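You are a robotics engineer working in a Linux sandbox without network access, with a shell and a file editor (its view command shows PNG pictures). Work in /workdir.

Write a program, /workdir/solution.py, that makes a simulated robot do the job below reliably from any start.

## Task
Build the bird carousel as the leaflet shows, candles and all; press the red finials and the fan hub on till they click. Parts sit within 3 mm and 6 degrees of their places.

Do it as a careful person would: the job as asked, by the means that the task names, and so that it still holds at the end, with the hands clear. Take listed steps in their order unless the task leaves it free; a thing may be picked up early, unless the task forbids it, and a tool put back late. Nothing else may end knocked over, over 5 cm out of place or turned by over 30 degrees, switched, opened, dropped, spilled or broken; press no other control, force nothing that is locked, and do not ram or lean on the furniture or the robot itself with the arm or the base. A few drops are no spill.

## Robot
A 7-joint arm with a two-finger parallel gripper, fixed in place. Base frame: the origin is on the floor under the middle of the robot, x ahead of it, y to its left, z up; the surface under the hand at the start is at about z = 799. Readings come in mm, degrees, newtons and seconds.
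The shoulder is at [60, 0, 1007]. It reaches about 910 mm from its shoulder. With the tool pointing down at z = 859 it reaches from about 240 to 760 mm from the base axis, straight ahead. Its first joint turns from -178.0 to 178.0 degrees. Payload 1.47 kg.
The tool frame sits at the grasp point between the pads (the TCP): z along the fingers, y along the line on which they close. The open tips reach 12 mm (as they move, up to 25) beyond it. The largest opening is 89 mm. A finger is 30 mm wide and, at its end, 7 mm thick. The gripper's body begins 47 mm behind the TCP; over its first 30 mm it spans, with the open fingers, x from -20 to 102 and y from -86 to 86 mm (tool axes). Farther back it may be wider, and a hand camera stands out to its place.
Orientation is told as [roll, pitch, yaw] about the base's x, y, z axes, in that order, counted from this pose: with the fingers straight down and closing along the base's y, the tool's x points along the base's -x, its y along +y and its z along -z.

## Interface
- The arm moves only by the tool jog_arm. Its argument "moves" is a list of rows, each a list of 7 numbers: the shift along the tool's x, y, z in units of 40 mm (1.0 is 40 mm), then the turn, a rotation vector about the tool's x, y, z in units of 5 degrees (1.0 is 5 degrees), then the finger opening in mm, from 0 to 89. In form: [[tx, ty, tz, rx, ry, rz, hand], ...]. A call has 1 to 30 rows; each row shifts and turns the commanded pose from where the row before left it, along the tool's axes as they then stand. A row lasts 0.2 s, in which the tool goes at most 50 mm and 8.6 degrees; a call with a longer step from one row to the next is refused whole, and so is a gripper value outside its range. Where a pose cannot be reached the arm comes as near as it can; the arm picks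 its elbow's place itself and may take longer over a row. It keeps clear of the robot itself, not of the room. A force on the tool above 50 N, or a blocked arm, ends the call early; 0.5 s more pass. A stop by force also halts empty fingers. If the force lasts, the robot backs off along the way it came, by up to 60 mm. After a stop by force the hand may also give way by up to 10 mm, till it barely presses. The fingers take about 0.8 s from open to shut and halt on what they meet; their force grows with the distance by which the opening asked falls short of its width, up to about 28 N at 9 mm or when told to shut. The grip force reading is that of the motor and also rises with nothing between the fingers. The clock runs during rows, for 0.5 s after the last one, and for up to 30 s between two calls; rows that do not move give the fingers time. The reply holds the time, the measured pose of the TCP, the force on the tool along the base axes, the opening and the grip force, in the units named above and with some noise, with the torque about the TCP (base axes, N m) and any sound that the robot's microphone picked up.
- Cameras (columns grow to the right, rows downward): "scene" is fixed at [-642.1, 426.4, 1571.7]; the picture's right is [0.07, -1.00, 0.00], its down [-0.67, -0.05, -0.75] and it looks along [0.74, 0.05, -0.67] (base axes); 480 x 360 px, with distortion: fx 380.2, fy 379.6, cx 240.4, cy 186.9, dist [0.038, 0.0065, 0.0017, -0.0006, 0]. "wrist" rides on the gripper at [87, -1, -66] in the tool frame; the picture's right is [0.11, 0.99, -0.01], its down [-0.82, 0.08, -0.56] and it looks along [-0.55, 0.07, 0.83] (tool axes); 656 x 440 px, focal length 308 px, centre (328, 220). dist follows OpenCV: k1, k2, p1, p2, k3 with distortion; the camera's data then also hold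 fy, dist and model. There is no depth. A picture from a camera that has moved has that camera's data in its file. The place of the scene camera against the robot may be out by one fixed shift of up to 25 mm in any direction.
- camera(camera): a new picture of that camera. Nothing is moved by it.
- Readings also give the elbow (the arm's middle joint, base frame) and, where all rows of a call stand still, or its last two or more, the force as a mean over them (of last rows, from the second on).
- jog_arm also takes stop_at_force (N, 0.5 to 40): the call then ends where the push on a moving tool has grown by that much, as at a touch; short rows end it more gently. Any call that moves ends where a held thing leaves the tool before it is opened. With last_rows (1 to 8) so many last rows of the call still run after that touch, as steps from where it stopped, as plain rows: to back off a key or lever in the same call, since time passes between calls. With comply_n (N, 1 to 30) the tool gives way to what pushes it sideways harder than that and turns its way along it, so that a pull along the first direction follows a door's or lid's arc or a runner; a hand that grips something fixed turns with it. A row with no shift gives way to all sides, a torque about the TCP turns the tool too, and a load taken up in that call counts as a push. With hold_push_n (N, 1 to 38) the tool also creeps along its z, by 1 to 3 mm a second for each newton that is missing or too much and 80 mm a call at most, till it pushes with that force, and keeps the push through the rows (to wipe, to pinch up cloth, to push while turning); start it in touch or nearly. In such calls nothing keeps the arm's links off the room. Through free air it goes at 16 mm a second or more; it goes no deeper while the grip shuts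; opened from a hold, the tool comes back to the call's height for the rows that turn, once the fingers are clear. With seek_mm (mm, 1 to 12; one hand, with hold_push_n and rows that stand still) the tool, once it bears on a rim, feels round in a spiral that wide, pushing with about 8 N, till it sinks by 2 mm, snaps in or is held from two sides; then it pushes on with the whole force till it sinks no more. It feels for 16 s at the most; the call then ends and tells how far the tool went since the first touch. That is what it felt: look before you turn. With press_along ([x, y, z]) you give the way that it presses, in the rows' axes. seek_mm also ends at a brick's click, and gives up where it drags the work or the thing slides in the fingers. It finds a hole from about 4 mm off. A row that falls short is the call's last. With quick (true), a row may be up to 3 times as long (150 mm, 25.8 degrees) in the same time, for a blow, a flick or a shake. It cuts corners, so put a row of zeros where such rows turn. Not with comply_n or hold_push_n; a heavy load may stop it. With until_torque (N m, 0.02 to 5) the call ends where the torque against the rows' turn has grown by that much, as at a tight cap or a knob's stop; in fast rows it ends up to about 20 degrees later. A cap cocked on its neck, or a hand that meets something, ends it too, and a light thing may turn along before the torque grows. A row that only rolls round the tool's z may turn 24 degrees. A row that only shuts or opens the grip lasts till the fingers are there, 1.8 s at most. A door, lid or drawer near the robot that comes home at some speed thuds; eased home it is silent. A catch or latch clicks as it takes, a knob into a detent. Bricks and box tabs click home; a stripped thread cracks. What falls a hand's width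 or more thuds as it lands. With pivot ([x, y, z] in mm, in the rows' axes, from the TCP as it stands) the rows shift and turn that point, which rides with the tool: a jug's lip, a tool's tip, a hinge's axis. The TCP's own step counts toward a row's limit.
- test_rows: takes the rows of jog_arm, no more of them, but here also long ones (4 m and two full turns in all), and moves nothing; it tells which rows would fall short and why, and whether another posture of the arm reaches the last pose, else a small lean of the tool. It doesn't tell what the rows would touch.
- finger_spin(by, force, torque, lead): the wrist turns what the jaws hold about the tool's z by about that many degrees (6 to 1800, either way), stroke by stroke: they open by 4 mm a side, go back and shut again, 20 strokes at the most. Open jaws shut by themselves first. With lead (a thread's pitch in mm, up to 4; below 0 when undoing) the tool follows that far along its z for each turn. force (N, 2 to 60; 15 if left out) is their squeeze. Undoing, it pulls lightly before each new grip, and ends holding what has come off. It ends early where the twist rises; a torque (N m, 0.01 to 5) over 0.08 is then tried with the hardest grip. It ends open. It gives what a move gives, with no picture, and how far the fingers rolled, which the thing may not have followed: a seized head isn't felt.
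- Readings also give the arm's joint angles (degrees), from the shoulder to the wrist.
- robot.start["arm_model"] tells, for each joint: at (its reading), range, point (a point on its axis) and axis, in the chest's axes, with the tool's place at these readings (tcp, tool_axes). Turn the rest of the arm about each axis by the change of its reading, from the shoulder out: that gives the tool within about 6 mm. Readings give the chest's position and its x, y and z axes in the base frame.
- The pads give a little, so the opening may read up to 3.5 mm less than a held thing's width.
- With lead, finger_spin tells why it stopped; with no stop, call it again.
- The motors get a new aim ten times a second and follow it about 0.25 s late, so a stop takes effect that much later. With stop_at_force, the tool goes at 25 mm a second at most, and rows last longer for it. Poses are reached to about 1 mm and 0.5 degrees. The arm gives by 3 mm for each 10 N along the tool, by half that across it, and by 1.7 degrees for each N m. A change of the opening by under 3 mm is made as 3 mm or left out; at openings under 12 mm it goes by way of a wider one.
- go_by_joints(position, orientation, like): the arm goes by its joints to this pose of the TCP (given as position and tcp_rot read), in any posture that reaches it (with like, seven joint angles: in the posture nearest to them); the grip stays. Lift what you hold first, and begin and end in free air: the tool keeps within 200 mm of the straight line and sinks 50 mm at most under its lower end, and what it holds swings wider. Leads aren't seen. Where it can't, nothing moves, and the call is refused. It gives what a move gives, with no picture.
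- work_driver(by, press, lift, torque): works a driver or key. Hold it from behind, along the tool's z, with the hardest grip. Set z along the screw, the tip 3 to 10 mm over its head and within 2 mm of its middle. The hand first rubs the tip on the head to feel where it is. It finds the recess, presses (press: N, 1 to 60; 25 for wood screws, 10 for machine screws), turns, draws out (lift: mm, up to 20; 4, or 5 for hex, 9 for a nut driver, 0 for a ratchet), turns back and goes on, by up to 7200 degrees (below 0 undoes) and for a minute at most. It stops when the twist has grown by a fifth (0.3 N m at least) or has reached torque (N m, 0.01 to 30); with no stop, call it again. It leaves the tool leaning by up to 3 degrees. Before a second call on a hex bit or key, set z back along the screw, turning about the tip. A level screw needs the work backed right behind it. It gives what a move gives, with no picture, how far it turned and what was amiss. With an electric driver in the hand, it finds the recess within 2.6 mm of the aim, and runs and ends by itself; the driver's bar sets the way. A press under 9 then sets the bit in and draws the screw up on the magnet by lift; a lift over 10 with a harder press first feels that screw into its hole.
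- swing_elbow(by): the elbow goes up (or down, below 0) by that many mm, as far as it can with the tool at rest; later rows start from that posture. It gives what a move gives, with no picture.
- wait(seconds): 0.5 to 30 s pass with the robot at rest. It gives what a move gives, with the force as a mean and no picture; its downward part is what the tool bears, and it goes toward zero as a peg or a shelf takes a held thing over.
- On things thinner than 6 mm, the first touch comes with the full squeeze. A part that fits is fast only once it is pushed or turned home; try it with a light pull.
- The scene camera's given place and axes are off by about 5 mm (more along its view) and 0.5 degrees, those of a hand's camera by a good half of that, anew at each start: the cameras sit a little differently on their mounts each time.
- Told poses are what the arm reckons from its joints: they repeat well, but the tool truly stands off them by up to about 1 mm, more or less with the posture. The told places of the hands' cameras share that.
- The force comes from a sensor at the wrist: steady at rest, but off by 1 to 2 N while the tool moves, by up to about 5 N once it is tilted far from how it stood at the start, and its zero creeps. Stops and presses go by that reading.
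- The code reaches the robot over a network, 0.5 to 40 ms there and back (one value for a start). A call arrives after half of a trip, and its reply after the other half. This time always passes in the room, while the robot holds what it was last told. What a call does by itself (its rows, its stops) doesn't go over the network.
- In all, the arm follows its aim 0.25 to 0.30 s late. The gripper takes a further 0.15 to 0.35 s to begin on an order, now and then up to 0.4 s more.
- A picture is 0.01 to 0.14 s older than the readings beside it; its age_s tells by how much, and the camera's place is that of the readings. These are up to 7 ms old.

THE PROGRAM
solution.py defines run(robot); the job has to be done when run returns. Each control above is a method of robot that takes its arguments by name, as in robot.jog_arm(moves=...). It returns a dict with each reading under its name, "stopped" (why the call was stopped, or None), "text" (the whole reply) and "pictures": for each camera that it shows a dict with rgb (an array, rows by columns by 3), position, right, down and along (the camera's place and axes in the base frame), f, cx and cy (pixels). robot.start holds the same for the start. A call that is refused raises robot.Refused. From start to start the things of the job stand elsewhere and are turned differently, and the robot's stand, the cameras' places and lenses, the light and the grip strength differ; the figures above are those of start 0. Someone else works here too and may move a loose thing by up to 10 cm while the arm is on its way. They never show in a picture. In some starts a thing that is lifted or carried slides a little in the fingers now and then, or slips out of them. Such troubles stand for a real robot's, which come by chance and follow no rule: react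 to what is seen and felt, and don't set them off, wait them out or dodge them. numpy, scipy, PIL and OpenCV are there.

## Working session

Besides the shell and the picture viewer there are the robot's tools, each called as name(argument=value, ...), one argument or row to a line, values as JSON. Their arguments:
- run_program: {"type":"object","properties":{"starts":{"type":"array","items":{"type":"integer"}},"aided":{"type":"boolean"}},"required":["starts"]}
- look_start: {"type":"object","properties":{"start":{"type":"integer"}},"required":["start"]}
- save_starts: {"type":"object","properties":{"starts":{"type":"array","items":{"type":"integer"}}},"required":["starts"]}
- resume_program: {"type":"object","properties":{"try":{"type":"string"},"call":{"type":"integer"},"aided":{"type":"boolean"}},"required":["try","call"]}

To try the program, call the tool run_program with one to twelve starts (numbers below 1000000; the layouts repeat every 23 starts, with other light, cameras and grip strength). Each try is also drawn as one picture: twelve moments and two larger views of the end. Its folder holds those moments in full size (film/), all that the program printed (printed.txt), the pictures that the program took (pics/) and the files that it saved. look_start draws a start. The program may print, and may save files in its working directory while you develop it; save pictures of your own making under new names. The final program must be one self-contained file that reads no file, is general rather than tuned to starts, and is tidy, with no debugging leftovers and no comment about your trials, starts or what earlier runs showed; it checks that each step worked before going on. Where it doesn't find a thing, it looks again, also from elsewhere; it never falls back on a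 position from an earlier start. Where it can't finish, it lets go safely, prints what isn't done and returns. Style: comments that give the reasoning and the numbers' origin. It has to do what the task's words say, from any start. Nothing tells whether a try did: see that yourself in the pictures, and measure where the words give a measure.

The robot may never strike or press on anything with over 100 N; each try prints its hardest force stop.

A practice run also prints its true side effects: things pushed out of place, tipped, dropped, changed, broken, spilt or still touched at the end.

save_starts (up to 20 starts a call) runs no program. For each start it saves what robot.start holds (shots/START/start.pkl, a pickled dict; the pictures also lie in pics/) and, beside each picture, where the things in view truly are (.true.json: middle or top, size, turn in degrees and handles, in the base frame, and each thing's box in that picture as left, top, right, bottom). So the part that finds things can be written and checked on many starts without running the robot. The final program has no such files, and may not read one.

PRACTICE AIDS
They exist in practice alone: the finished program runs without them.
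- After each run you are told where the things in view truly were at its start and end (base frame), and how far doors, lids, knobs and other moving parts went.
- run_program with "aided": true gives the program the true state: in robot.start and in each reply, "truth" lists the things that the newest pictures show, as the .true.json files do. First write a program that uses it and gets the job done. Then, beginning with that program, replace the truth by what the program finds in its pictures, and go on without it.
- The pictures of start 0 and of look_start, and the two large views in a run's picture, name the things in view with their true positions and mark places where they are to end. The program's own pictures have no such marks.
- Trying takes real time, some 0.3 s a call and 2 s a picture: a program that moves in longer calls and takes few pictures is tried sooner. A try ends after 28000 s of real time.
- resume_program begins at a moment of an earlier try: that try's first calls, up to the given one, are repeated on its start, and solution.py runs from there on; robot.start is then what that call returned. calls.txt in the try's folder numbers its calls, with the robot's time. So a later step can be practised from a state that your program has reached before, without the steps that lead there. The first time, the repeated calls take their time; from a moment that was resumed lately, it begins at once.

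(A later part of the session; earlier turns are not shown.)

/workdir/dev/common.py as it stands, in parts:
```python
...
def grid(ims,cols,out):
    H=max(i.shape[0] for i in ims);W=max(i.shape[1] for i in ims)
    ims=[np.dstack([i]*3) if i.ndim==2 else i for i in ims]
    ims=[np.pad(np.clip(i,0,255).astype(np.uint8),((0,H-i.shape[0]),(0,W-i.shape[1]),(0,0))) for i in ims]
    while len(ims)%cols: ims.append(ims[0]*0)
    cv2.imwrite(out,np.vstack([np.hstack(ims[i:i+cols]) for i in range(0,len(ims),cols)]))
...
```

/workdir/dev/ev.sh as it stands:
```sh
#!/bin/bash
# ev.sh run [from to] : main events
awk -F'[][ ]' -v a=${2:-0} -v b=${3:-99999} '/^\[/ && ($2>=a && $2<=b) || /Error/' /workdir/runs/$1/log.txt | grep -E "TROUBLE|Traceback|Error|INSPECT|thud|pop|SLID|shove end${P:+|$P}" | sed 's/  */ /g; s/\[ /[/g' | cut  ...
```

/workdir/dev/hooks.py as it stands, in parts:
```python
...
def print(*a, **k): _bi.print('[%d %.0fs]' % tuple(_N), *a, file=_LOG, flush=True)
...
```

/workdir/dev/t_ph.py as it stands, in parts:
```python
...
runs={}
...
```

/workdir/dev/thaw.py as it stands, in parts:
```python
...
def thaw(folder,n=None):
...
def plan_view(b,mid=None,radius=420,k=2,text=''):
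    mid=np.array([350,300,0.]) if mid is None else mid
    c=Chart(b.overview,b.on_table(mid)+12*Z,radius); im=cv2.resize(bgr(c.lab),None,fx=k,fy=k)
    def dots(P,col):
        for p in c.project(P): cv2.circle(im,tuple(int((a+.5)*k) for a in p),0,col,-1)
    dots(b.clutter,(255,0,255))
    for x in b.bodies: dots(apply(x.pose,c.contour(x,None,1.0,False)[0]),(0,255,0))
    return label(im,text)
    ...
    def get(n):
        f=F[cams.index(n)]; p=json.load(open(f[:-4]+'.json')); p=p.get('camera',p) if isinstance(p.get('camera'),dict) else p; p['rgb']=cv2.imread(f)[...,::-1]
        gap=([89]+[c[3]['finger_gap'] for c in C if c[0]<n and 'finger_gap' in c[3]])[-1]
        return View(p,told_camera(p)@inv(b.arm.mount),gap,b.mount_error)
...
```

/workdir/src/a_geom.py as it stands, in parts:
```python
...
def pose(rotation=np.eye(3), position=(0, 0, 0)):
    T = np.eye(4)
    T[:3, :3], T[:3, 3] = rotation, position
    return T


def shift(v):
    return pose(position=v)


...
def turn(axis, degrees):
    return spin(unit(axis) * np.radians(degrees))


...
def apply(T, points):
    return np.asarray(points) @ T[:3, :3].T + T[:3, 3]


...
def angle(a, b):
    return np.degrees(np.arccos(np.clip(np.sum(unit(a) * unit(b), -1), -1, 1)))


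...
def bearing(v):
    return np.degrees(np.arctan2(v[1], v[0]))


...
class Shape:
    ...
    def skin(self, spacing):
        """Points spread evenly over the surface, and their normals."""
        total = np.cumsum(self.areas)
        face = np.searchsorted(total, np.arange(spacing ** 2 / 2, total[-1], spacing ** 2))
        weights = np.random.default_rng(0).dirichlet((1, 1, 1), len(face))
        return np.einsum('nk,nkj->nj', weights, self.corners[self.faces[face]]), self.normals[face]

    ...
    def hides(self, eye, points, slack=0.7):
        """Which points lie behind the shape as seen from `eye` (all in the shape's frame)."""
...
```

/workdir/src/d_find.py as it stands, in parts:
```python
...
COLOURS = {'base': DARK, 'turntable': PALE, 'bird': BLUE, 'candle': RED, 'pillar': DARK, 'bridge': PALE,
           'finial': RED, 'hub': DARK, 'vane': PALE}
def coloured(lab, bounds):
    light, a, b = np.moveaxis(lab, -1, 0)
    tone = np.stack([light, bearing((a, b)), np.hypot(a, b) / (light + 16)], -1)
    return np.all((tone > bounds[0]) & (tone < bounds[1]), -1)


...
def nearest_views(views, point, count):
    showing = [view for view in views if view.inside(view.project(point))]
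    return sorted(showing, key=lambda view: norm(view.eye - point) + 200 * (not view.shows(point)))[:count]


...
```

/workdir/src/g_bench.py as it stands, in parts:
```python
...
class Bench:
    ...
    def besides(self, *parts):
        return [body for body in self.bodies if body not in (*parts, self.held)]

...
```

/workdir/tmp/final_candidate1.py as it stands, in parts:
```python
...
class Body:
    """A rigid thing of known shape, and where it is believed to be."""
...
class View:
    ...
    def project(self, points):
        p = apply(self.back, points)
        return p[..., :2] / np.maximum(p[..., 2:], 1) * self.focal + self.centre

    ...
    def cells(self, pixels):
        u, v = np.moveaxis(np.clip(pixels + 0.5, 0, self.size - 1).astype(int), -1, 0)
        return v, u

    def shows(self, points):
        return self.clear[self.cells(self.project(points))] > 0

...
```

run_program(
  starts=[58,79,76,85,71,77],
  aided=true,
)

```text
start 58: the program ran to its end; ended at 1433 s after 911 calls; force stops 0; side effects: none; picture: runs/048_start58/film.png
truly, at the start (base frame, mm): carousel turntable middle [356.0, 261.0, 876.0], turned -87.0 degrees; little blue bird middle [565.0, 133.0, 813.0], turned -22.0 degrees; little blue bird middle [519.0, 341.0, 813.0], turned -141.0 degrees; turned pillar middle [440.0, 229.0, 863.0], turned -57.0 degrees; turned pillar middle [479.0, 199.0, 863.0], turned 84.0 degrees; bridge bar middle [289.0, 107.0, 799.0], turned -46.0 degrees; fan vane middle [-68.0, 501.0, 815.0], turned 126.0 degrees; fan vane middle [-8.0, 544.0, 815.0], turned 126.0 degrees; fan vane middle [52.0, 587.0, 815.0], turned 126.0 degrees; fan vane middle [21.0, 366.0, 805.0], turned 51.0 degrees; fan vane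 middle [119.0, 570.0, 805.0], turned 129.0 degrees; fan vane middle [120.0, 493.0, 815.0], turned -54.0 degrees; little red candle middle [411.0, 189.0, 827.0], turned -151.0 degrees; little red candle middle [450.0, 160.0, 827.0], turned -24.0 degrees; little red candle middle [489.0, 130.0, 827.0], turned -90.0 degrees; little red candle middle [519.0, 169.0, 827.0], turned 110.0 degrees
truly, at the end (base frame, mm): carousel turntable middle [209.0, 349.0, 890.0], turned 6.0 degrees; little blue bird middle [213.0, 320.0, 857.0], turned 6.0 degrees; little blue bird middle [205.0, 379.0, 857.0], turned -175.0 degrees; turned pillar middle [275.0, 358.0, 878.0], turned -104.0 degrees; turned pillar middle [145.0, 341.0, 878.0], turned -55.0 degrees; bridge bar middle [209.0, 350.0, 928.0], turned -173.0 degrees; fan vane middle [179.0, 395.0, 974.0], turned 124.0 degrees; fan vane middle [239.0, 304.0, 974.0], turned -56.0 degrees; fan vane middle [234.0, 398.0, 974.0], turned 63.0 degrees; fan vane middle [263.0, 353.0, 974.0], turned 3.0 degrees; fan vane middle [185.0, 301.0, 974.0], turned -117.0 degrees; fan vane middle [155.0, 346.0, 974.0], turned -177.0 degrees; little red candle middle [246.0, 406.0, 841.0], turned 19.0 degrees; little red candle middle [173.0, 292.0, 841.0], turned -61.0 degrees; little red candle middle [160.0, 395.0, 841.0], turned 173.0 degrees; little red candle middle [259.0, 303.0, 842.0], turned 88.0 degrees
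todo {} [911, 1433.3]

start 79: the program ran to its end; ended at 1347 s after 896 calls; force stops 0; side effects: none; picture: runs/048_start79/film.png
truly, at the start (base frame, mm): carousel turntable middle [489.0, 257.0, 882.0], turned -93.0 degrees; little blue bird middle [737.0, 299.0, 824.0], turned 147.0 degrees; little blue bird middle [656.0, 46.0, 824.0], turned 170.0 degrees; turned pillar middle [566.0, 220.0, 871.0], turned 44.0 degrees; turned pillar middle [601.0, 190.0, 871.0], turned -106.0 degrees; bridge bar middle [453.0, 151.0, 810.0], turned 126.0 degrees; fan vane middle [60.0, 524.0, 816.0], turned -53.0 degrees; fan vane middle [441.0, 478.0, 811.0], turned 144.0 degrees; fan vane middle [215.0, 626.0, 826.0], turned 123.0 degrees; fan vane middle [181.0, 450.0, 814.0], turned 34.0 degrees; fan vane middle [215.0, 497.0, 826.0], turned -57.0 degrees; fan vane middle [309.0, 538.0, 811.0], turned -146.0 degrees; little red candle middle [536.0, 186.0, 837.0], turned -75.0 degrees; little red candle middle [570.0, 155.0, 837.0], turned 80.0 degrees; little red candle middle [605.0, 125.0, 837.0], turned -163.0 degrees; little red candle middle [635.0, 160.0, 837.0], turned -6.0 degrees
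truly, at the end (base frame, mm): carousel turntable middle [361.0, 349.0, 896.0], turned -75.0 degrees; little blue bird middle [388.0, 357.0, 865.0], turned 105.0 degrees; little blue bird middle [335.0, 341.0, 865.0], turned -76.0 degrees; turned pillar middle [377.0, 289.0, 884.0], turned 57.0 degrees; turned pillar middle [345.0, 408.0, 884.0], turned 49.0 degrees; bridge bar middle [361.0, 349.0, 931.0], turned -75.0 degrees; fan vane middle [410.0, 335.0, 975.0], turned -15.0 degrees; fan vane middle [349.0, 398.0, 976.0], turned 105.0 degrees; fan vane middle [397.0, 385.0, 975.0], turned 45.0 degrees; fan vane middle [325.0, 312.0, 975.0], turned -135.0 degrees; fan vane middle [312.0, 362.0, 975.0], turned 165.0 degrees; fan vane middle [374.0, 299.0, 975.0], turned -75.0 degrees; little red candle middle [419.0, 322.0, 850.0], turned 18.0 degrees; little red candle middle [325.0, 297.0, 850.0], turned 51.0 degrees; little red candle middle [398.0, 401.0, 850.0], turned -16.0 degrees; little red candle middle [304.0, 376.0, 850.0], turned -154.0 degrees
todo {} [896, 1347.2]

start 76: the program ran to its end; ended at 1460 s after 994 calls; force stops 0; side effects: none; picture: runs/048_start76/film.png
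truly, at the start (base frame, mm): carousel turntable middle [424.0, 158.0, 873.0], turned -133.0 degrees; little blue bird middle [615.0, 214.0, 825.0], turned 180.0 degrees; little blue bird middle [721.0, 77.0, 825.0], turned -140.0 degrees; turned pillar middle [541.0, 168.0, 871.0], turned 95.0 degrees; turned pillar middle [572.0, 135.0, 871.0], turned 38.0 degrees; bridge bar middle [451.0, 48.0, 812.0], turned 124.0 degrees; fan vane middle [89.0, 318.0, 813.0], turned 119.0 degrees; fan vane middle [123.0, 483.0, 827.0], turned 130.0 degrees; fan vane middle [174.0, 526.0, 827.0], turned 130.0 degrees; fan vane middle [140.0, 358.0, 827.0], turned -50.0 degrees; fan vane middle [191.0, 402.0, 827.0], turned -50.0 degrees; fan vane middle [273.0, 460.0, 813.0], turned 53.0 degrees; little red candle middle [508.0, 137.0, 838.0], turned -130.0 degrees; little red candle middle [539.0, 104.0, 838.0], turned 58.0 degrees; little red candle middle [570.0, 72.0, 838.0], turned 33.0 degrees; little red candle middle [602.0, 102.0, 838.0], turned -164.0 degrees
truly, at the end (base frame, mm): carousel turntable middle [361.0, 293.0, 896.0], turned 103.0 degrees; little blue bird middle [335.0, 286.0, 866.0], turned -75.0 degrees; little blue bird middle [387.0, 300.0, 866.0], turned 102.0 degrees; turned pillar middle [345.0, 350.0, 884.0], turned -111.0 degrees; turned pillar middle [375.0, 235.0, 884.0], turned 10.0 degrees; bridge bar middle [360.0, 293.0, 930.0], turned -75.0 degrees; fan vane middle [373.0, 245.0, 972.0], turned -75.0 degrees; fan vane middle [325.0, 258.0, 972.0], turned -135.0 degrees; fan vane middle [409.0, 280.0, 972.0], turned -15.0 degrees; fan vane middle [348.0, 341.0, 972.0], turned 105.0 degrees; fan vane middle [313.0, 306.0, 972.0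], turned 165.0 degrees; fan vane middle [396.0, 328.0, 972.0], turned 45.0 degrees; little red candle middle [305.0, 319.0, 851.0], turned 153.0 degrees; little red candle middle [325.0, 243.0, 852.0], turned 71.0 degrees; little red candle middle [416.0, 266.0, 851.0], turned 92.0 degrees; little red candle middle [396.0, 343.0, 852.0], turned -67.0 degrees
todo {} [994, 1459.9]

start 85: the program ran to its end; ended at 1612 s after 1139 calls; force stops 0; side effects: none; picture: runs/048_start85/film.png
truly, at the start (base frame, mm): carousel turntable middle [469.0, 150.0, 894.0], turned 9.0 degrees; little blue bird middle [451.0, 14.0, 829.0], turned 104.0 degrees; little blue bird middle [694.0, 186.0, 829.0], turned -107.0 degrees; turned pillar middle [535.0, 85.0, 881.0], turned -88.0 degrees; turned pillar middle [559.0, 41.0, 881.0], turned -153.0 degrees; bridge bar middle [631.0, -127.0, 815.0], turned 53.0 degrees; fan vane middle [104.0, 320.0, 816.0], turned -63.0 degrees; fan vane middle [152.0, 451.0, 831.0], turned 134.0 degrees; fan vane middle [182.0, 313.0, 831.0], turned -46.0 degrees; fan vane middle [236.0, 366.0, 831.0], turned -46.0 degrees; fan vane middle [290.0, 418.0, 831.0], turned -46.0 degrees; little red candle middle [491.0, 60.0, 844.0], turned -142.0 degrees; little red candle middle [515.0, 16.0, 844.0], turned -40.0 degrees; little red candle middle [540.0, -28.0, 844.0], turned 153.0 degrees; little red candle middle [584.0, -3.0, 844.0], turned -2.0 degrees; red finial middle [654.0, 106.0, 819.0], turned -51.0 degrees
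truly, at the end (base frame, mm): carousel turntable middle [353.0, 263.0, 908.0], turned 134.0 degrees; little blue bird middle [331.0, 242.0, 875.0], turned -45.0 degrees; little blue bird middle [374.0, 285.0, 875.0], turned 134.0 degrees; turned pillar middle [305.0, 311.0, 896.0], turned -164.0 degrees; turned pillar middle [400.0, 216.0, 896.0], turned -74.0 degrees; bridge bar middle [353.0, 264.0, 947.0], turned -45.0 degrees; fan vane middle [104.0, 320.0, 816.0], turned -63.0 degrees; fan vane middle [152.0, 451.0, 831.0], turned 134.0 degrees; fan vane middle [182.0, 313.0, 831.0], turned -46.0 degrees; fan vane middle [236.0, 366.0, 831.0], turned -46.0 degrees; fan vane middle [290.0, 418.0, 831.0], turned -46.0 degrees; little red candle middle [283.0, 257.0, 858.0], turned 173.0 degrees; little red candle middle [358.0, 332.0, 858.0], turned 169.0 degrees; little red candle middle [422.0, 269.0, 858.0], turned -44.0 degrees; little red candle middle [346.0, 194.0, 858.0], turned 68.0 degrees; red finial middle [400.0, 216.0, 965.0], turned -59.0 degrees
todo {'hub': 1, 'vane': 6} [1139, 1612.3]

start 71: the program ran to its end; ended at 1503 s after 1011 calls; force stops 0; side effects: none; picture: runs/048_start71/film.png
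truly, at the start (base frame, mm): carousel turntable middle [433.0, 293.0, 878.0], turned 84.0 degrees; little blue bird middle [535.0, -19.0, 819.0], turned 148.0 degrees; little blue bird middle [709.0, 286.0, 819.0], turned 33.0 degrees; turned pillar middle [512.0, 259.0, 866.0], turned -30.0 degrees; turned pillar middle [548.0, 230.0, 866.0], turned 67.0 degrees; bridge bar middle [362.0, 197.0, 805.0], turned -76.0 degrees; fan vane middle [24.0, 579.0, 810.0], turned -137.0 degrees; fan vane middle [129.0, 599.0, 820.0], turned 107.0 degrees; fan vane middle [196.0, 619.0, 820.0], turned 107.0 degrees; fan vane middle [93.0, 473.0, 820.0], turned -73.0 degrees; fan vane middle [160.0, 493.0, 820.0], turned -73.0 degrees; fan vane middle [227.0, 513.0, 820.0], turned -73.0 degrees; little red candle middle [482.0, 223.0, 832.0], turned -173.0 degrees; little red candle middle [518.0, 194.0, 832.0], turned -99.0 degrees; little red candle middle [555.0, 164.0, 832.0], turned 167.0 degrees; little red candle middle [584.0, 200.0, 832.0], turned 60.0 degrees
truly, at the end (base frame, mm): carousel turntable middle [335.0, 406.0, 891.0], turned -5.0 degrees; little blue bird middle [337.0, 434.0, 860.0], turned 177.0 degrees; little blue bird middle [334.0, 378.0, 860.0], turned -4.0 degrees; turned pillar middle [273.0, 408.0, 880.0], turned -46.0 degrees; turned pillar middle [397.0, 406.0, 880.0], turned 93.0 degrees; bridge bar middle [335.0, 406.0, 927.0], turned 179.0 degrees; fan vane middle [284.0, 410.0, 971.0], turned 176.0 degrees; fan vane middle [306.0, 364.0, 971.0], turned -124.0 degrees; fan vane middle [364.0, 449.0, 971.0], turned 56.0 degrees; fan vane middle [387.0, 403.0, 971.0], turned -4.0 degrees; fan vane middle [358.0, 360.0, 971.0],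 turned -64.0 degrees; fan vane middle [313.0, 453.0, 971.0], turned 116.0 degrees; little red candle middle [293.0, 358.0, 845.0], turned 158.0 degrees; little red candle middle [375.0, 357.0, 845.0], turned -11.0 degrees; little red candle middle [377.0, 455.0, 845.0], turned -47.0 degrees; little red candle middle [295.0, 456.0, 846.0], turned -149.0 degrees
todo {} [1011, 1502.7]

start 77: the program ran to its end; ended at 1386 s after 961 calls; force stops 0; side effects: none; picture: runs/048_start77/film.png
truly, at the start (base frame, mm): carousel turntable middle [494.0, 278.0, 889.0], turned 86.0 degrees; little blue bird middle [714.0, 113.0, 828.0], turned -156.0 degrees; little blue bird middle [349.0, 477.0, 828.0], turned -144.0 degrees; turned pillar middle [569.0, 233.0, 877.0], turned -30.0 degrees; turned pillar middle [601.0, 198.0, 877.0], turned 140.0 degrees; bridge bar middle [318.0, 158.0, 815.0], turned -56.0 degrees; fan vane middle [1.0, 521.0, 818.0], turned -84.0 degrees; fan vane middle [88.0, 585.0, 830.0], turned 132.0 degrees; fan vane middle [141.0, 632.0, 830.0], turned 132.0 degrees; fan vane middle [85.0, 421.0, 815.0], turned -46.0 degrees; fan vane middle [233.0, 510.0, 815.0], turned -176.0 degrees; fan vane middle [138.0, 326.0, 815.0], turned 113.0 degrees; little red candle middle [534.0, 200.0, 842.0], turned 69.0 degrees; little red candle middle [567.0, 166.0, 842.0], turned -100.0 degrees; little red candle middle [599.0, 131.0, 842.0], turned 92.0 degrees; little red candle middle [634.0, 163.0, 842.0], turned 97.0 degrees
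truly, at the end (base frame, mm): carousel turntable middle [273.0, 358.0, 902.0], turned 143.0 degrees; little blue bird middle [256.0, 335.0, 871.0], turned -35.0 degrees; little blue bird middle [290.0, 381.0, 871.0], turned 142.0 degrees; turned pillar middle [325.0, 322.0, 891.0], turned -81.0 degrees; turned pillar middle [222.0, 395.0, 891.0], turned 76.0 degrees; bridge bar middle [274.0, 359.0, 939.0], turned 145.0 degrees; fan vane middle [269.0, 306.0, 983.0], turned -95.0 degrees; fan vane middle [316.0, 329.0, 983.0], turned -35.0 degrees; fan vane middle [226.0, 336.0, 983.0], turned -155.0 degrees; fan vane middle [278.0, 411.0, 983.0], turned 85.0 degrees; fan vane middle [230.0, 388.0, 983.0], turned 145.0 degrees; fan vane middle [321.0, 381.0, 984.0], turned 25.0 degrees; little red candle middle [336.0, 375.0, 856.0], turned -163.0 degrees; little red candle middle [279.0, 294.0, 856.0], turned -60.0 degrees; little red candle middle [211.0, 341.0, 856.0], turned 27.0 degrees; little red candle middle [268.0, 424.0, 856.0], turned -106.0 degrees
todo {} [961, 1385.6]
```

```bash
cd /workdir; for s in 58 79 76 71 77; do echo == $s; P=INJECT W=90 dev/ev.sh 048_start$s | grep -v "INSPECT \[\]\|SLID"; done; echo == 85; P="PLAN|took hub|search hub" W=120 dev/ev.sh 048_start85 480 | head -50
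```

```text
== 58
[783 1253s] INJECT high
== 79
[717 1106s] INJECT high
[878 1316s] INSPECT ['vane']
== 76
[741 1115s] INJECT high
[762 1140s] TROUBLE a vane did not stay in its place
[919 1361s] shove end [11.46 -42.15 -0.11] [-0.3 1.3 2.1]
== 71
[419 652s] TROUBLE a finial is not where it was
[478 724s] TROUBLE a finial is not where it was
[955 1426s] INJECT high
== 77
[690 1014s] INJECT high
[854 1245s] shove end [32.28 -31.32 0.07] [-0.2 0. -0.1]
== 85
[518 825s] INSPECT []
[530 840s] PLAN 0.6s seat grasp [18.08 0. 18.16] z[-1. 0. -0.] yaw 180.0 w 19.6 costs 0.2 0.5 3.8 lean 0 90 open 18 [-8.
[536 849s] TROUBLE a finial is not where it was
[564 879s] search hub r600 0.6s []
[576 897s] PLAN 0.7s seat grasp [18.08 0. 18.16] z[-1. 0. -0.] yaw 180.0 w 19.6 costs 0.2 0.6 3.8 lean 0 90 open 18 [10.
[650 986s] INSPECT []
[662 1002s] PLAN 0.6s seat grasp [-18.08 0. 18.16] z[1. 0. 0.] yaw 0.0 w 19.6 costs 0.2 0.7 3.8 lean 0 90 open 18 [-7. 2
[693 1046s] search hub r600 4.0s ['0.53 [520. 795. 834.] t90', '0.36 [516. 785. 835.] t90', '0.26 [489. 779. 852.] t90']
[693 1046s] TROUBLE a hub was not found
[728 1087s] search hub r600 1.0s ['0.16 [413. 722. 819.] t0']
[728 1087s] search hub r600 3.4s ['0.44 [515. 792. 834.] t90', '0.33 [511. 783. 834.] t90', '0.21 [421. 670. 834.] t90']
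[728 1087s] search hub r40 2.4s ['0.22 [421. 670. 834.] t90']
[728 1087s] TROUBLE a hub was not found
[757 1122s] search hub r600 1.0s ['0.15 [415. 719. 818.] t1']
[757 1122s] search hub r600 3.8s ['0.51 [520. 795. 834.] t90', '0.35 [515. 785. 834.] t90', '0.23 [280. 273. 834.] t90']
[769 1144s] search hub r40 1.1s ['0.21 [276. 266. 834.] t89']
[769 1144s] search hub r40 1.9s ['0.24 [283. 247. 839.] t99']
[769 1144s] search hub r40 2.3s ['0.19 [296. 272. 859.] t66']
[769 1144s] search hub r40 0.9s ['0.19 [295. 243. 869.] t84']
[769 1144s] search hub r40 1.0s ['0.20 [278. 252. 878.] t100']
[769 1144s] TROUBLE a hub was not found
[799 1182s] search hub r600 1.0s []
[829 1212s] search hub r600 0.9s ['0.14 [414. 720. 818.] t0']
[829 1212s] search hub r600 2.8s ['0.51 [520. 794. 834.] t90', '0.36 [517. 785. 835.] t90', '0.20 [583. 613. 852.] t90']
[829 1212s] TROUBLE a hub was not found
[860 1245s] search hub r600 1.0s ['0.15 [414. 719. 819.] t0']
[860 1245s] search hub r600 3.7s ['0.47 [517. 793. 834.] t90', '0.32 [511. 783. 834.] t90', '0.26 [280. 273. 834.] t90']
[872 1268s] search hub r40 1.3s ['0.25 [276. 264. 852.] t90']
[872 1268s] search hub r40 2.1s ['0.28 [282. 268. 838.] t106']
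[872 1268s] search hub r40 2.2s ['0.27 [275. 278. 856.] t95']
[872 1268s] search hub r40 1.6s ['0.25 [275. 264. 867.] t97']
[872 1268s] search hub r40 1.3s ['0.21 [273. 262. 881.] t95']
[872 1268s] TROUBLE a hub was not found
[903 1308s] search hub r600 1.0s ['0.20 [350. 101. 819.] t0']
[903 1308s] search hub r600 2.8s ['0.41 [509. 789. 834.] t90', '0.21 [583. 612. 852.] t90', '0.20 [421. 671. 834.] t90']
[903 1308s] search hub r40 2.3s ['0.21 [406. 705. 835.] t90']
[903 1308s] search hub r40 2.4s ['0.30 [432. 654. 833.] t72']
[903 1308s] search hub r40 2.8s ['0.32 [429. 648. 852.] t72']
[903 1308s] search hub r40 2.0s ['0.22 [411. 698. 867.] t107']
[903 1308s] search hub r40 1.3s ['0.26 [420. 628. 879.] t73']
[903 1308s] TROUBLE a hub was not found
[932 1352s] search hub r600 1.2s []
[961 1381s] search hub r600 1.0s ['0.17 [361. 92. 818.] t0']
[961 1381s] search hub r600 3.2s ['0.53 [522. 795. 834.] t90', '0.35 [512. 783. 834.] t90', '0.34 [497. 783. 852.] t90']
[961 1381s] TROUBLE a hub was not found
[990 1415s] search hub r600 1.0s []
[990 1415s] search hub r600 3.8s ['0.51 [521. 795. 834.] t90', '0.36 [515. 785. 835.] t90', '0.29 [490. 780. 852.] t90']
[990 1415s] TROUBLE a hub was not found
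[1019 1448s] search hub r600 1.0s []
[1019 1448s] search hub r600 3.8s ['0.53 [521. 795. 834.] t90', '0.35 [514. 784. 834.] t90', '0.30 [492. 780. 852.] t90'
```

```bash
cd /workdir && grep -E "search (hub|finial)|refit hub" runs/048_start85/log.txt | head -8 | sed 's/  */ /g' | cut -c1-150; cat > dev/t_x.py <<'E'
exec(open('/workdir/dev/thaw.py').read())
ns=sorted(int(g.split('snap')[-1][:-4]) for g in glob.glob('/workdir/runs/048_start85/snap*.pkl'))
ims=[plan_view(thaw('048_start85',n),np.array([450,150,0.]),600,1.25,str(n)) for n in (ns[0],564)]
grid(ims,2,'tmp/m.png')
E
python dev/t_x.py
```

```text
[48 56s] search finial r600 1.3s ['0.66 [578. -75. 819.] t90', '0.64 [655. 106. 819.] t90']
[48 56s] search hub r600 0.7s ['0.16 [415. 718. 818.] t1']
[473 755s] search hub r600 0.8s []
[530 840s] search finial r30 0.9s ['0.69 [578. -75. 819.] t90']
[564 879s] search finial r600 4.0s ['0.68 [640. -76. 819.] t90', '0.42 [553. 808. 819.] t90']
[564 879s] search hub r600 0.6s []
[576 897s] search finial r30 0.9s ['0.66 [655. 106. 819.] t90']
[662 1002s] search finial r30 0.8s ['0.76 [639. -76. 818.] t90']
```

View /workdir/tmp/m.png

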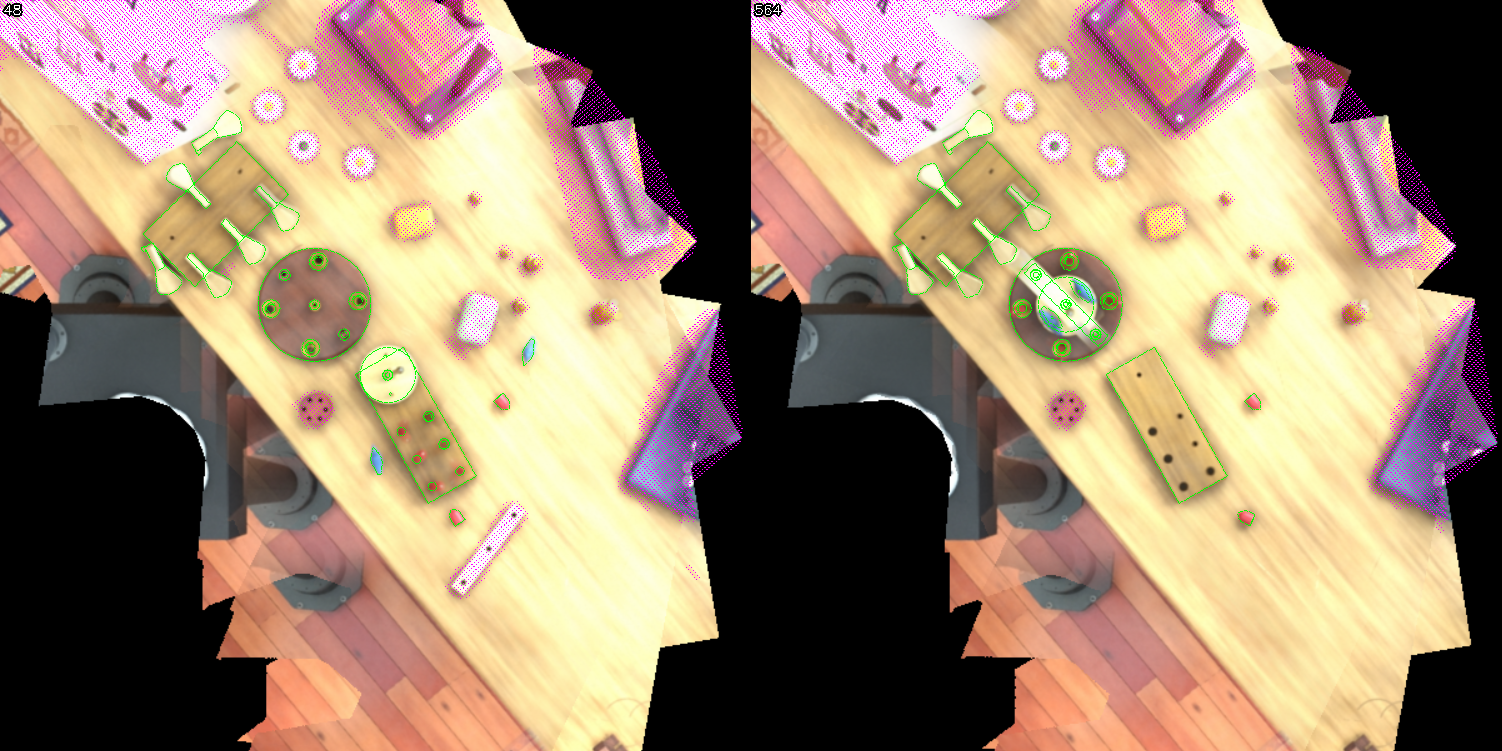

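```bash
cd /workdir; sed -n 1,150p src/d_find.py; grep -n "class View" -A42 src/c_vision.py
```

```text
# ---------------------------------------------------------------------------------------------
# Finding things
# ---------------------------------------------------------------------------------------------

RECOGNISED = 0.42       # real parts match on 45 to 90 % of their contour, look-alikes on under 40 %
# Wide bounds on lightness, hue and saturation (Lab). Colours shift with the light and the camera,
# and the table may share them, so they only rule places out; the edges decide.
PALE = ((45, 48, 0.08), (101, 115, 0.54))
DARK = ((8, 5, 0.2), (58, 90, 1.1))
RED = ((15, 0, 0.58), (68, 52, 2))
BLUE = ((20, -120, 0.2), (80, -55, 1))
COLOURS = {'base': DARK, 'turntable': PALE, 'bird': BLUE, 'candle': RED, 'pillar': DARK, 'bridge': PALE,
           'finial': RED, 'hub': DARK, 'vane': PALE}


def coloured(lab, bounds):
    light, a, b = np.moveaxis(lab, -1, 0)
    tone = np.stack([light, bearing((a, b)), np.hypot(a, b) / (light + 16)], -1)
    return np.all((tone > bounds[0]) & (tone < bounds[1]), -1)


def peaks(score, spacing, count):
    """(u, v) of the highest spots of a map, the highest first."""
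    score = np.float32(score)
    for _ in range(count):
        _, best, _, (u, v) = cv2.minMaxLoc(score)
        if best > 0.2:
            yield u, v
            cv2.circle(score, (u, v), spacing, 0, -1)


def nearest_views(views, point, count):
    showing = [view for view in views if view.inside(view.project(point))]
    return sorted(showing, key=lambda view: norm(view.eye - point) + 200 * (not view.shows(point)))[:count]


def find_base(views, middle, radius):
    """A first guess at the base's pose and the kit's scale."""
    chart = Chart(views, middle + PLATE_TOP * Z, radius)
    dark = cv2.blur(np.float32(coloured(chart.lab, DARK)), (55, 55))
    discs = {scale: chart.scan(Body('base', Shape(SOLIDS['base'][:1], scale), shift(middle))) * dark
             for scale in np.arange(0.88, 1.14, 0.03)}
    guesses = []
    for u, v in peaks(np.max(list(discs.values()), 0), 30, 3):
        scale = max(discs, key=lambda k: discs[k][v, u])
        shape, place = Shape(SOLIDS['base'], scale), chart.places(u, v) - PLATE_TOP * Z
        near, offsets = nearest_views(views, place, 4), lattice(4, 2, range(-21, 22, 3))
        for yaw in range(0, 180, 4):
            scores = sweep(Body('base', shape, shift(place) @ turn(Z, yaw)), near, offsets)
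            guesses.append((scores.max(), shift(place + offsets[scores.argmax()]) @ turn(Z, yaw), scale))
    return max(guesses, key=lambda guess: guess[0])[1:]


# How each kind comes to rest: (turn from upright, height of its lowest point over the table, the
# turn about the vertical after which it looks the same again, or 0 if it is round).
UPRIGHT, LYING = np.eye(4), turn(Y, 90)
USUAL_RESTS = {
    'base': [(UPRIGHT, 0, 180)], 'turntable': [(UPRIGHT, 2, 0), (turn(Y, 22), 0, 360)],
    'pillar': [(UPRIGHT, 5, 0)], 'candle': [(UPRIGHT, 4, 0)], 'bird': [(UPRIGHT, 0, 360)],
    'bridge': [(UPRIGHT, 0, 180)], 'hub': [(UPRIGHT, 0, 60)],
    'finial': [(LYING, 0, 360), (turn(Y, 123), 0, 360), (UPRIGHT, 0, 0)],
    'vane': [(UPRIGHT, BOARD_TOP - VANE_PEG, 360)] + [
        (turn(Y, pitch) @ turn(X, roll), 0, 360) for roll, pitch in ((-35, 12), (-80, -8), (90, -10), (131, 0), (168, 0))]}
FALLEN_RESTS = {
    'turntable': [(turn(Y, 107), 0, 360)], 'pillar': [(LYING, 0, 360)], 'candle': [(LYING, 0, 360)],
    'bird': [(turn(Y, pitch) @ turn(X, roll), 0, 360) for pitch in (-12, 19) for roll in (-90, 90)],
    'bridge': [(turn(X, 90), 0, 180)], 'hub': [(turn(X, 180), 0, 0), (LYING, 0, 360)], 'vane': [(turn(Y, -90), 0, 360)]}


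def all_rests(kind):
    """The usual rests, and the ways a dropped part may lie on the table, a board or the base."""
    fallen = [rest for rest in USUAL_RESTS[kind] + FALLEN_RESTS.get(kind, []) if rest[1] == 0]
    return USUAL_RESTS[kind] + FALLEN_RESTS.get(kind, []) + [(tilt, PLATE_TOP, period) for tilt, _, period in fallen]


def set_down(shape, T, place):
    """The pose T, moved so that the shape's middle is over `place` and its lowest point level with it."""
    T = pose(T[:3, :3], -T[:3, :3] @ shape.middle)
    return shift(place - Z * apply(T, shape.corners)[:, 2].min()) @ T


def colour_share(body, views, others):
    """How much of the body's visible surface has a colour that its kind may have."""
    points, normals = body.shape.skin(np.sqrt(body.shape.areas.sum() / 150))
    points, normals = apply(body.pose, points), normals @ body.pose[:3, :3].T
    fitting = [np.zeros(2)]
    for view in views:
        seen = points[(angle(view.eye - points, normals) < 60) & view.shows(points)]
        for other in others:
            seen = seen[~other.hides(view.eye, seen)]
        fitting.append(coloured(view.lab[view.cells(view.project(seen))], COLOURS[body.kind]))
    return np.concatenate(fitting).mean()


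def peg_side(vane, views, others):
    """But for its peg a vane looks the same turned over. Returns its pose with the peg where one shows."""
    stem, peg, blade = SOLIDS['vane']
    scale = vane.shape.scale
    others, peg = others + [Body('vane', Shape([stem, blade], scale), vane.pose)], Shape([peg], scale)
    over = vane.pose @ about(STEM * scale, turn(X, 180))
    here, there = (fit(Body('vane', peg, T), views, others, (0.7, 0.7, 0.7, 2, 2, 2), reaches=(3, 2, 1))[1]
                   for T in (vane.pose, over))
    return over if there > max(here, RECOGNISED) else vane.pose


def long_peg_end(pillar, views):
    """A pillar's ends differ only by 8 mm of peg. Returns its pose with the longer peg where that shows."""
    over = pillar.pose @ about((PILLAR_FOOT + PILLAR_SHOULDER) / 2 * pillar.shape.scale * Z, turn(X, 180))
    # An end that seems hidden in something may be propped up on it, so the fit may tilt, and leaves nothing out.
    fits = [fit(pillar.moved(T), views, [], (3, 3, 5, 6, 6, 3)) for T in (pillar.pose, over)]
    return max(fits, key=lambda result: result[1])[0]


def overlap(a, b):
    """Whether two bodies claim the same room."""
    if norm(a.middle - b.middle) > a.shape.radius + b.shape.radius:
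        return False
    return np.mean(cKDTree(b.points).query(a.points, distance_upper_bound=5)[0] < 5) > 0.4


class Atlas:
    """Charts of a round patch of the table at any height, made as they are needed."""

    def __init__(self, views, middle, radius, edge=None):
        self.views, self.middle, self.radius, self.edge, self.charts = views, middle, radius, edge, {}

    def covers(self, places):
        """Which places lie in the patch, and not beyond the table's edge if that is known."""
        return (norm(places - self.middle) < self.radius) & (self.edge is None or apply(inv(self.edge), places)[..., 0] > -10)

    def at(self, z):
        level = 6 * round((z - self.middle[2]) / 6)
        if level not in self.charts:
            self.charts[level] = Chart(self.views, self.middle + level * Z, self.radius + 130)
        return self.charts[level]


def search(kind, shape, rests, count, atlas, others, lean=1):
    """The `count` likeliest (score, body) of a kind that rest on the atlas's patch, apart from `others`.

    Every rest and turn is tried at every spot of a chart; the best spots are then tried in the
    pictures themselves, and the best of those are fitted, free to `lean` by so many degrees and mm.
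    """
    lean = 10 if kind == 'vane' else lean       # a vane may lean on its board
    middle, flat = atlas.middle, atlas.at(atlas.middle[2])
    patch = atlas.covers(flat.places(*np.indices(flat.size)[::-1]))
    guesses, maps = [], []
    for tilt, lift, period in rests:
21:class View:
22-    """A picture of the hand camera; `mount_error` takes the told camera pose to the true one."""
23-
24-    def __init__(self, picture, tool, opening, mount_error=np.eye(4), held=None):
25-        self.told, self.tool = told_camera(picture), tool
26-        self.focal = picture['f']
27-        self.centre = np.array([picture['cx'], picture['cy']]) - 0.5
28-        rgb = picture['rgb'].astype(np.float32) / 255
29-        self.size = np.array(rgb.shape[1::-1])
30-        self.lab = cv2.GaussianBlur(cv2.cvtColor(rgb, cv2.COLOR_RGB2Lab), (0, 0), 0.7)
31-        self.light = cv2.GaussianBlur(cv2.pow(rgb, 2.2), (0, 0), 0.6)
32-        self.fingers = [block(*box, turn(Z, side)) for box in finger_boxes(opening) for side in (0, 180)]
33-        self.in_front = [Body('fingers', Shape(self.fingers), tool)] + ([held] if held else [])
34-        self.correct(mount_error)
35-
36-    def correct(self, mount_error):
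37-        self.pose = self.told @ mount_error
38-        self.eye, self.back = self.pose[:3, 3], inv(self.pose)
39-        covered = np.zeros(self.lab.shape[:2], np.uint8)
40-        for corners, _ in self.fingers:
41-            self.paint(covered, apply(self.tool, corners), 1)
42-        # 1 where the picture shows the room, 0 on the fingers and (by replication) beyond its border.
43-        self.clear = 1 - cv2.dilate(covered, np.ones((15, 15)))
44-        self.clear[[0, -1]] = self.clear[:, [0, -1]] = 0
45-
46-    def project(self, points):
47-        p = apply(self.back, points)
48-        return p[..., :2] / np.maximum(p[..., 2:], 1) * self.focal + self.centre
49-
50-    def paint(self, image, points, value):
51-        corners = np.clip(self.project(points), -5000, 5000).astype(np.int32)
52-        cv2.fillConvexPoly(image, cv2.convexHull(corners), value)
53-
54-    def inside(self, pixels, margin=3):
55-        return np.all((pixels > margin) & (pixels < self.size - 1 - margin), -1)
56-
57-    def cells(self, pixels):
58-        u, v = np.moveaxis(np.clip(pixels + 0.5, 0, self.size - 1).astype(int), -1, 0)
59-        return v, u
60-
61-    def shows(self, points):
62-        return self.clear[self.cells(self.project(points))] > 0
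63-
```

```bash
cd /workdir && sed -n 150,213p src/d_find.py; ls shots | wc -l; ls shots/0; cat > dev/t_tone.py <<'E'
exec(open('/workdir/dev/t_ph.py').read().split("if __name__")[0])
R={}
for s,r in sorted(runs.items()):
    b=thaw(r); row={}
    ground = apply(b.edge, np.arange(15, 750, 15)[:, None, None] * X + np.arange(-750, 750, 15)[:, None] * Y)
    colour = np.median(np.vstack([view.lab[view.cells(view.project(ground))][view.shows(ground)] for view in b.overview]), 0)
    if s==85: b.bodies+=[Body('hub',b.shapes['hub'],shift((353,95,b.table))),Body('bridge',b.shapes['bridge'],shift((631,-127,b.table))@turn(Z,53))]
    row['table']=colour[None]
    for body in b.bodies:
        if body.kind not in COLOURS: continue
        points, normals = body.shape.skin(np.sqrt(body.shape.areas.sum() / 150))
        points, normals = apply(body.pose, points), normals @ body.pose[:3, :3].T
        for view in nearest_views(b.overview,body.middle,4):
            seen = points[(angle(view.eye - points, normals) < 60) & view.shows(points)]
            for other in b.besides(body): seen = seen[~other.hides(view.eye, seen)]
            row[body.kind]=np.vstack([row.get(body.kind,np.zeros((0,3))),view.lab[view.cells(view.project(seen))]])
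    R[s]=row
pickle.dump(R,open('/workdir/tmp/tones.pkl','wb'))
def tone(l): l=np.median(l,0); return l[0],bearing(l[1:]),np.hypot(*l[1:])/(l[0]+16)
for k in ['table']+list(COLOURS):
    T=np.array([tone(R[s][k]) for s in R if k in R[s]])
    sh=sorted((round(coloured(R[s][k],COLOURS[k]).mean(),2),s) for s in R if k in R[s])[:4] if k!='table' else ''
    print(k,'L',np.percentile(T[:,0],[0,50,100]).round(),'hue',np.percentile(T[:,1],[0,50,100]).round(),'sat',np.percentile(T[:,2],[0,50,100]),[(float(a),c) for a,c in sh])
print(85,{k:np.round(tone(v),2).tolist() for k,v in R[85].items() if k in('table','hub','bridge')})
E
python dev/t_tone.py
```

```text
    for tilt, lift, period in rests:
        body = Body(kind, shape, set_down(shape, tilt, middle + lift * Z))
        chart = atlas.at(np.median(apply(body.pose, flat.contour(body, creases=False)[0])[:, 2]))
        width = min(shape.high[:2] - shape.low[:2]) / 3
        colour = chart.agreement(COLOURS[kind], width) * patch
        if shape.high[2] * tilt[2, 2] > 8 * width:      # a rod on end shows little from above
            colour *= atlas.at(body.middle[2]).agreement(COLOURS[kind], width)
        for yaw in np.linspace(0, period, 1 + int(np.radians(period) * max(shape.radius, 25) / 7), endpoint=False):
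            guesses.append(body.moved(about(middle, turn(Z, yaw)) @ body.pose))
            maps.append(np.uint8(chart.scan(guesses[-1]) * colour * 255))
    maps, spots, offsets = np.array(maps), [], lattice(5, 1.6)
    for u, v in peaks(maps.max(0) / 255, 4 + int(min(shape.radius, 30) / 5), 12 + 3 * count):
        place = flat.places(u, v)
        views, trials = nearest_views(atlas.views, place, 4), []
        for k in np.argsort(255 - maps[:, v, u])[:3 * len(rests)]:
            body = guesses[k].moved(shift(place - middle) @ guesses[k].pose)
            scores = sweep(body, views, offsets)
            trials.append((scores.max(), body.moved(shift(offsets[scores.argmax()]) @ body.pose)))
            if trials[0][0] < 0.35:
                break
        spots.append((sorted(trials, key=lambda trial: -trial[0])[:len(rests)], views))
    fitted, found = [], []
    for trials, views in sorted(spots, key=lambda spot: -spot[0][0][0])[:2 * count + 3]:
        for _, body in trials:
            T, match = fit(body, views, others, (5, 5, lean, lean, lean, 15), reaches=(4, 3, 2, 1.5, 1))
            fitted.append((match * np.sqrt(colour_share(body.moved(T), views, others)), body.moved(T)))
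    for score, body in sorted(fitted, key=lambda pair: -pair[0]):
        if not any(overlap(body, other) for other in others + [other for _, other in found]):
            found.append((score, body))
    return found[:count]


def search_askew(kind, shape, atlas, others):
    """Like search, for one part that has fallen so that it leans on something. It is slow, as it tries every tilt."""
    step = {'turntable': 10, 'pillar': 10}.get(kind, 22)
    tilts = [turn(Y, tilt) @ turn(Z, yaw) for tilt in range(step // 2, 180, step)
             for yaw in np.arange(0, {'bird': 360, 'vane': 360, 'bridge': 180}.get(kind, 1), step / heading(tilt)[1])]
    # It may bear on the table, a board or the base, the cups, the turntable's disc or, if a vane, the fan.
    lifts = [0, PLATE_TOP, SOCKET_TOP, PLATE_TOP + (COLLAR_TOP + HUB_TOP if kind == 'vane' else DISC_TOP)]
    found = []
    for lift, k in itertools.product(lifts, range(0, len(tilts), 12)):
        rests = [(tilt, lift * shape.scale, 360) for tilt in tilts[k:k + 12]]
        found += search(kind, shape, rests, 1, atlas, others, lean=10)
    return sorted(found, key=lambda pair: -pair[0])[:1]


def find_table_edge(views, inland, outside):
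    """A frame on the table's edge between two places, with its x pointing onto the table."""
    best = (0, None)
    distances, along = np.arange(90, norm(inland - outside), 2.0), np.arange(-450, 451, 20)
    for yaw in bearing(inland - outside) + np.arange(-30, 30.1, 0.5):
        T = shift(inland) @ turn(Z, yaw)
        lines = apply(T, along[:, None] * Y - distances[:, None, None] * X)
        hits, count = 0, 20
        for view in views:
            cells = view.cells(view.project(lines))
            direction = round(bearing(view.back[:3, :3] @ T[:3, 0]) / 22.5) % 8
            hits += np.sum(view.ridges[direction][cells] * view.clear[cells], 1)
            count += view.clear[cells].sum(1)
        if max(hits / count) > best[0]:
            best = max(hits / count), T @ shift(-distances[np.argmax(hits / count)] * X)
    return best[1]


23
pics
start.pkl
table L [56. 65. 91.] hue [47. 68. 96.] sat [0.26 0.44 0.65] []
base L [31. 40. 50.] hue [31. 50. 69.] sat [0.23 0.38 0.53] [(0.7, 9), (0.76, 35), (0.8, 85), (0.82, 60)]
turntable L [70. 82. 98.] hue [ 65.  89. 104.] sat [0.17 0.3  0.39] [(0.91, 12), (0.93, 13), (0.93, 15), (0.93, 19)]
bird L [42. 50. 67.] hue [-117.  -87.  -74.] sat [0.29 0.45 0.59] [(0.68, 58), (0.7, 11), (0.71, 85), (0.77, 10)]
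candle L [30. 38. 56.] hue [19. 34. 45.] sat [0.7  0.96 1.15] [(0.81, 35), (0.88, 9), (0.9, 58), (0.9, 85)]
pillar L [21. 32. 49.] hue [45. 57. 75.] sat [0.38 0.54 0.74] [(0.64, 71), (0.65, 9), (0.65, 85), (0.68, 17)]
bridge L [69. 84. 99.] hue [ 67.  91. 107.] sat [0.06 0.26 0.38] [(0.4, 85), (0.88, 19), (0.89, 13), (0.9, 1)]
finial L [38. 47. 65.] hue [13. 29. 45.] sat [0.56 0.78 1.01] [(0.47, 9), (0.66, 85), (0.72, 3), (0.72, 35)]
hub L [35. 45. 60.] hue [33. 49. 74.] sat [0.24 0.4  0.54] [(0.37, 85), (0.62, 20), (0.62, 79), (0.64, 5)]
vane L [67. 77. 96.] hue [ 64.  82. 103.] sat [0.19 0.3  0.4 ] [(0.91, 56), (0.91, 85), (0.93, 79), (0.95, 10)]
85 {'table': [91.1500015258789, 89.95999908447266, 0.27000001072883606], 'hub': [60.05, 47.6, 0.39], 'bridge': [99.42, 103.56, 0.06]}
```

save_starts(
  starts=[200,201,202,203,204,205,206,207,208,209,210,211,212,213,214,215,216,217,218,219],
)

```text
shots/200: start.pkl, pics/000_scene.true.json, pics/000_wrist.true.json
shots/201: start.pkl, pics/000_scene.true.json, pics/000_wrist.true.json
shots/202: start.pkl, pics/000_scene.true.json, pics/000_wrist.true.json
shots/203: start.pkl, pics/000_scene.true.json, pics/000_wrist.true.json
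shots/204: start.pkl, pics/000_scene.true.json, pics/000_wrist.true.json
shots/205: start.pkl, pics/000_scene.true.json, pics/000_wrist.true.json
shots/206: start.pkl, pics/000_scene.true.json, pics/000_wrist.true.json
shots/207: start.pkl, pics/000_scene.true.json, pics/000_wrist.true.json
shots/208: start.pkl, pics/000_scene.true.json, pics/000_wrist.true.json
shots/209: start.pkl, pics/000_scene.true.json, pics/000_wrist.true.json
shots/210: start.pkl, pics/000_scene.true.json, pics/000_wrist.true.json
shots/211: start.pkl, pics/000_scene.true.json, pics/000_wrist.true.json
shots/212: start.pkl, pics/000_scene.true.json, pics/000_wrist.true.json
shots/213: start.pkl, pics/000_scene.true.json, pics/000_wrist.true.json
shots/214: start.pkl, pics/000_scene.true.json, pics/000_wrist.true.json
shots/215: start.pkl, pics/000_scene.true.json, pics/000_wrist.true.json
shots/216: start.pkl, pics/000_scene.true.json, pics/000_wrist.true.json
shots/217: start.pkl, pics/000_scene.true.json, pics/000_wrist.true.json
shots/218: start.pkl, pics/000_scene.true.json, pics/000_wrist.true.json
shots/219: start.pkl, pics/000_scene.true.json, pics/000_wrist.true.json
```

save_starts(
  starts=[220,221,222,223,224,225,226,227,228,229,230,231,232,233,234,235,236,237,238,239],
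)

```text
shots/220: start.pkl, pics/000_scene.true.json, pics/000_wrist.true.json
shots/221: start.pkl, pics/000_scene.true.json, pics/000_wrist.true.json
shots/222: start.pkl, pics/000_scene.true.json, pics/000_wrist.true.json
shots/223: start.pkl, pics/000_scene.true.json, pics/000_wrist.true.json
shots/224: start.pkl, pics/000_scene.true.json, pics/000_wrist.true.json
shots/225: start.pkl, pics/000_scene.true.json, pics/000_wrist.true.json
shots/226: start.pkl, pics/000_scene.true.json, pics/000_wrist.true.json
shots/227: start.pkl, pics/000_scene.true.json, pics/000_wrist.true.json
shots/228: start.pkl, pics/000_scene.true.json, pics/000_wrist.true.json
shots/229: start.pkl, pics/000_scene.true.json, pics/000_wrist.true.json
shots/230: start.pkl, pics/000_scene.true.json, pics/000_wrist.true.json
shots/231: start.pkl, pics/000_scene.true.json, pics/000_wrist.true.json
shots/232: start.pkl, pics/000_scene.true.json, pics/000_wrist.true.json
shots/233: start.pkl, pics/000_scene.true.json, pics/000_wrist.true.json
shots/234: start.pkl, pics/000_scene.true.json, pics/000_wrist.true.json
shots/235: start.pkl, pics/000_scene.true.json, pics/000_wrist.true.json
shots/236: start.pkl, pics/000_scene.true.json, pics/000_wrist.true.json
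shots/237: start.pkl, pics/000_scene.true.json, pics/000_wrist.true.json
shots/238: start.pkl, pics/000_scene.true.json, pics/000_wrist.true.json
shots/239: start.pkl, pics/000_scene.true.json, pics/000_wrist.true.json
```

save_starts(
  starts=[240,241,242,243,244,245,246,247,248,249,250,251,252,253,254,255,256,257,258,259],
)

```text
shots/240: start.pkl, pics/000_scene.true.json, pics/000_wrist.true.json
shots/241: start.pkl, pics/000_scene.true.json, pics/000_wrist.true.json
shots/242: start.pkl, pics/000_scene.true.json, pics/000_wrist.true.json
shots/243: start.pkl, pics/000_scene.true.json, pics/000_wrist.true.json
shots/244: start.pkl, pics/000_scene.true.json, pics/000_wrist.true.json
shots/245: start.pkl, pics/000_scene.true.json, pics/000_wrist.true.json
shots/246: start.pkl, pics/000_scene.true.json, pics/000_wrist.true.json
shots/247: start.pkl, pics/000_scene.true.json, pics/000_wrist.true.json
shots/248: start.pkl, pics/000_scene.true.json, pics/000_wrist.true.json
shots/249: start.pkl, pics/000_scene.true.json, pics/000_wrist.true.json
shots/250: start.pkl, pics/000_scene.true.json, pics/000_wrist.true.json
shots/251: start.pkl, pics/000_scene.true.json, pics/000_wrist.true.json
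shots/252: start.pkl, pics/000_scene.true.json, pics/000_wrist.true.json
shots/253: start.pkl, pics/000_scene.true.json, pics/000_wrist.true.json
shots/254: start.pkl, pics/000_scene.true.json, pics/000_wrist.true.json
shots/255: start.pkl, pics/000_scene.true.json, pics/000_wrist.true.json
shots/256: start.pkl, pics/000_scene.true.json, pics/000_wrist.true.json
shots/257: start.pkl, pics/000_scene.true.json, pics/000_wrist.true.json
shots/258: start.pkl, pics/000_scene.true.json, pics/000_wrist.true.json
shots/259: start.pkl, pics/000_scene.true.json, pics/000_wrist.true.json
```

save_starts(
  starts=[260,261,262,263,264,265,266,267,268,269,270,271,272,273,274,275,276,277,58,85],
)

```text
shots/260: start.pkl, pics/000_scene.true.json, pics/000_wrist.true.json
shots/261: start.pkl, pics/000_scene.true.json, pics/000_wrist.true.json
shots/262: start.pkl, pics/000_scene.true.json, pics/000_wrist.true.json
shots/263: start.pkl, pics/000_scene.true.json, pics/000_wrist.true.json
shots/264: start.pkl, pics/000_scene.true.json, pics/000_wrist.true.json
shots/265: start.pkl, pics/000_scene.true.json, pics/000_wrist.true.json
shots/266: start.pkl, pics/000_scene.true.json, pics/000_wrist.true.json
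shots/267: start.pkl, pics/000_scene.true.json, pics/000_wrist.true.json
shots/268: start.pkl, pics/000_scene.true.json, pics/000_wrist.true.json
shots/269: start.pkl, pics/000_scene.true.json, pics/000_wrist.true.json
shots/270: start.pkl, pics/000_scene.true.json, pics/000_wrist.true.json
shots/271: start.pkl, pics/000_scene.true.json, pics/000_wrist.true.json
shots/272: start.pkl, pics/000_scene.true.json, pics/000_wrist.true.json
shots/273: start.pkl, pics/000_scene.true.json, pics/000_wrist.true.json
shots/274: start.pkl, pics/000_scene.true.json, pics/000_wrist.true.json
shots/275: start.pkl, pics/000_scene.true.json, pics/000_wrist.true.json
shots/276: start.pkl, pics/000_scene.true.json, pics/000_wrist.true.json
shots/277: start.pkl, pics/000_scene.true.json, pics/000_wrist.true.json
shots/58: start.pkl, pics/000_scene.true.json, pics/000_wrist.true.json
shots/85: start.pkl, pics/000_scene.true.json, pics/000_wrist.true.json
```

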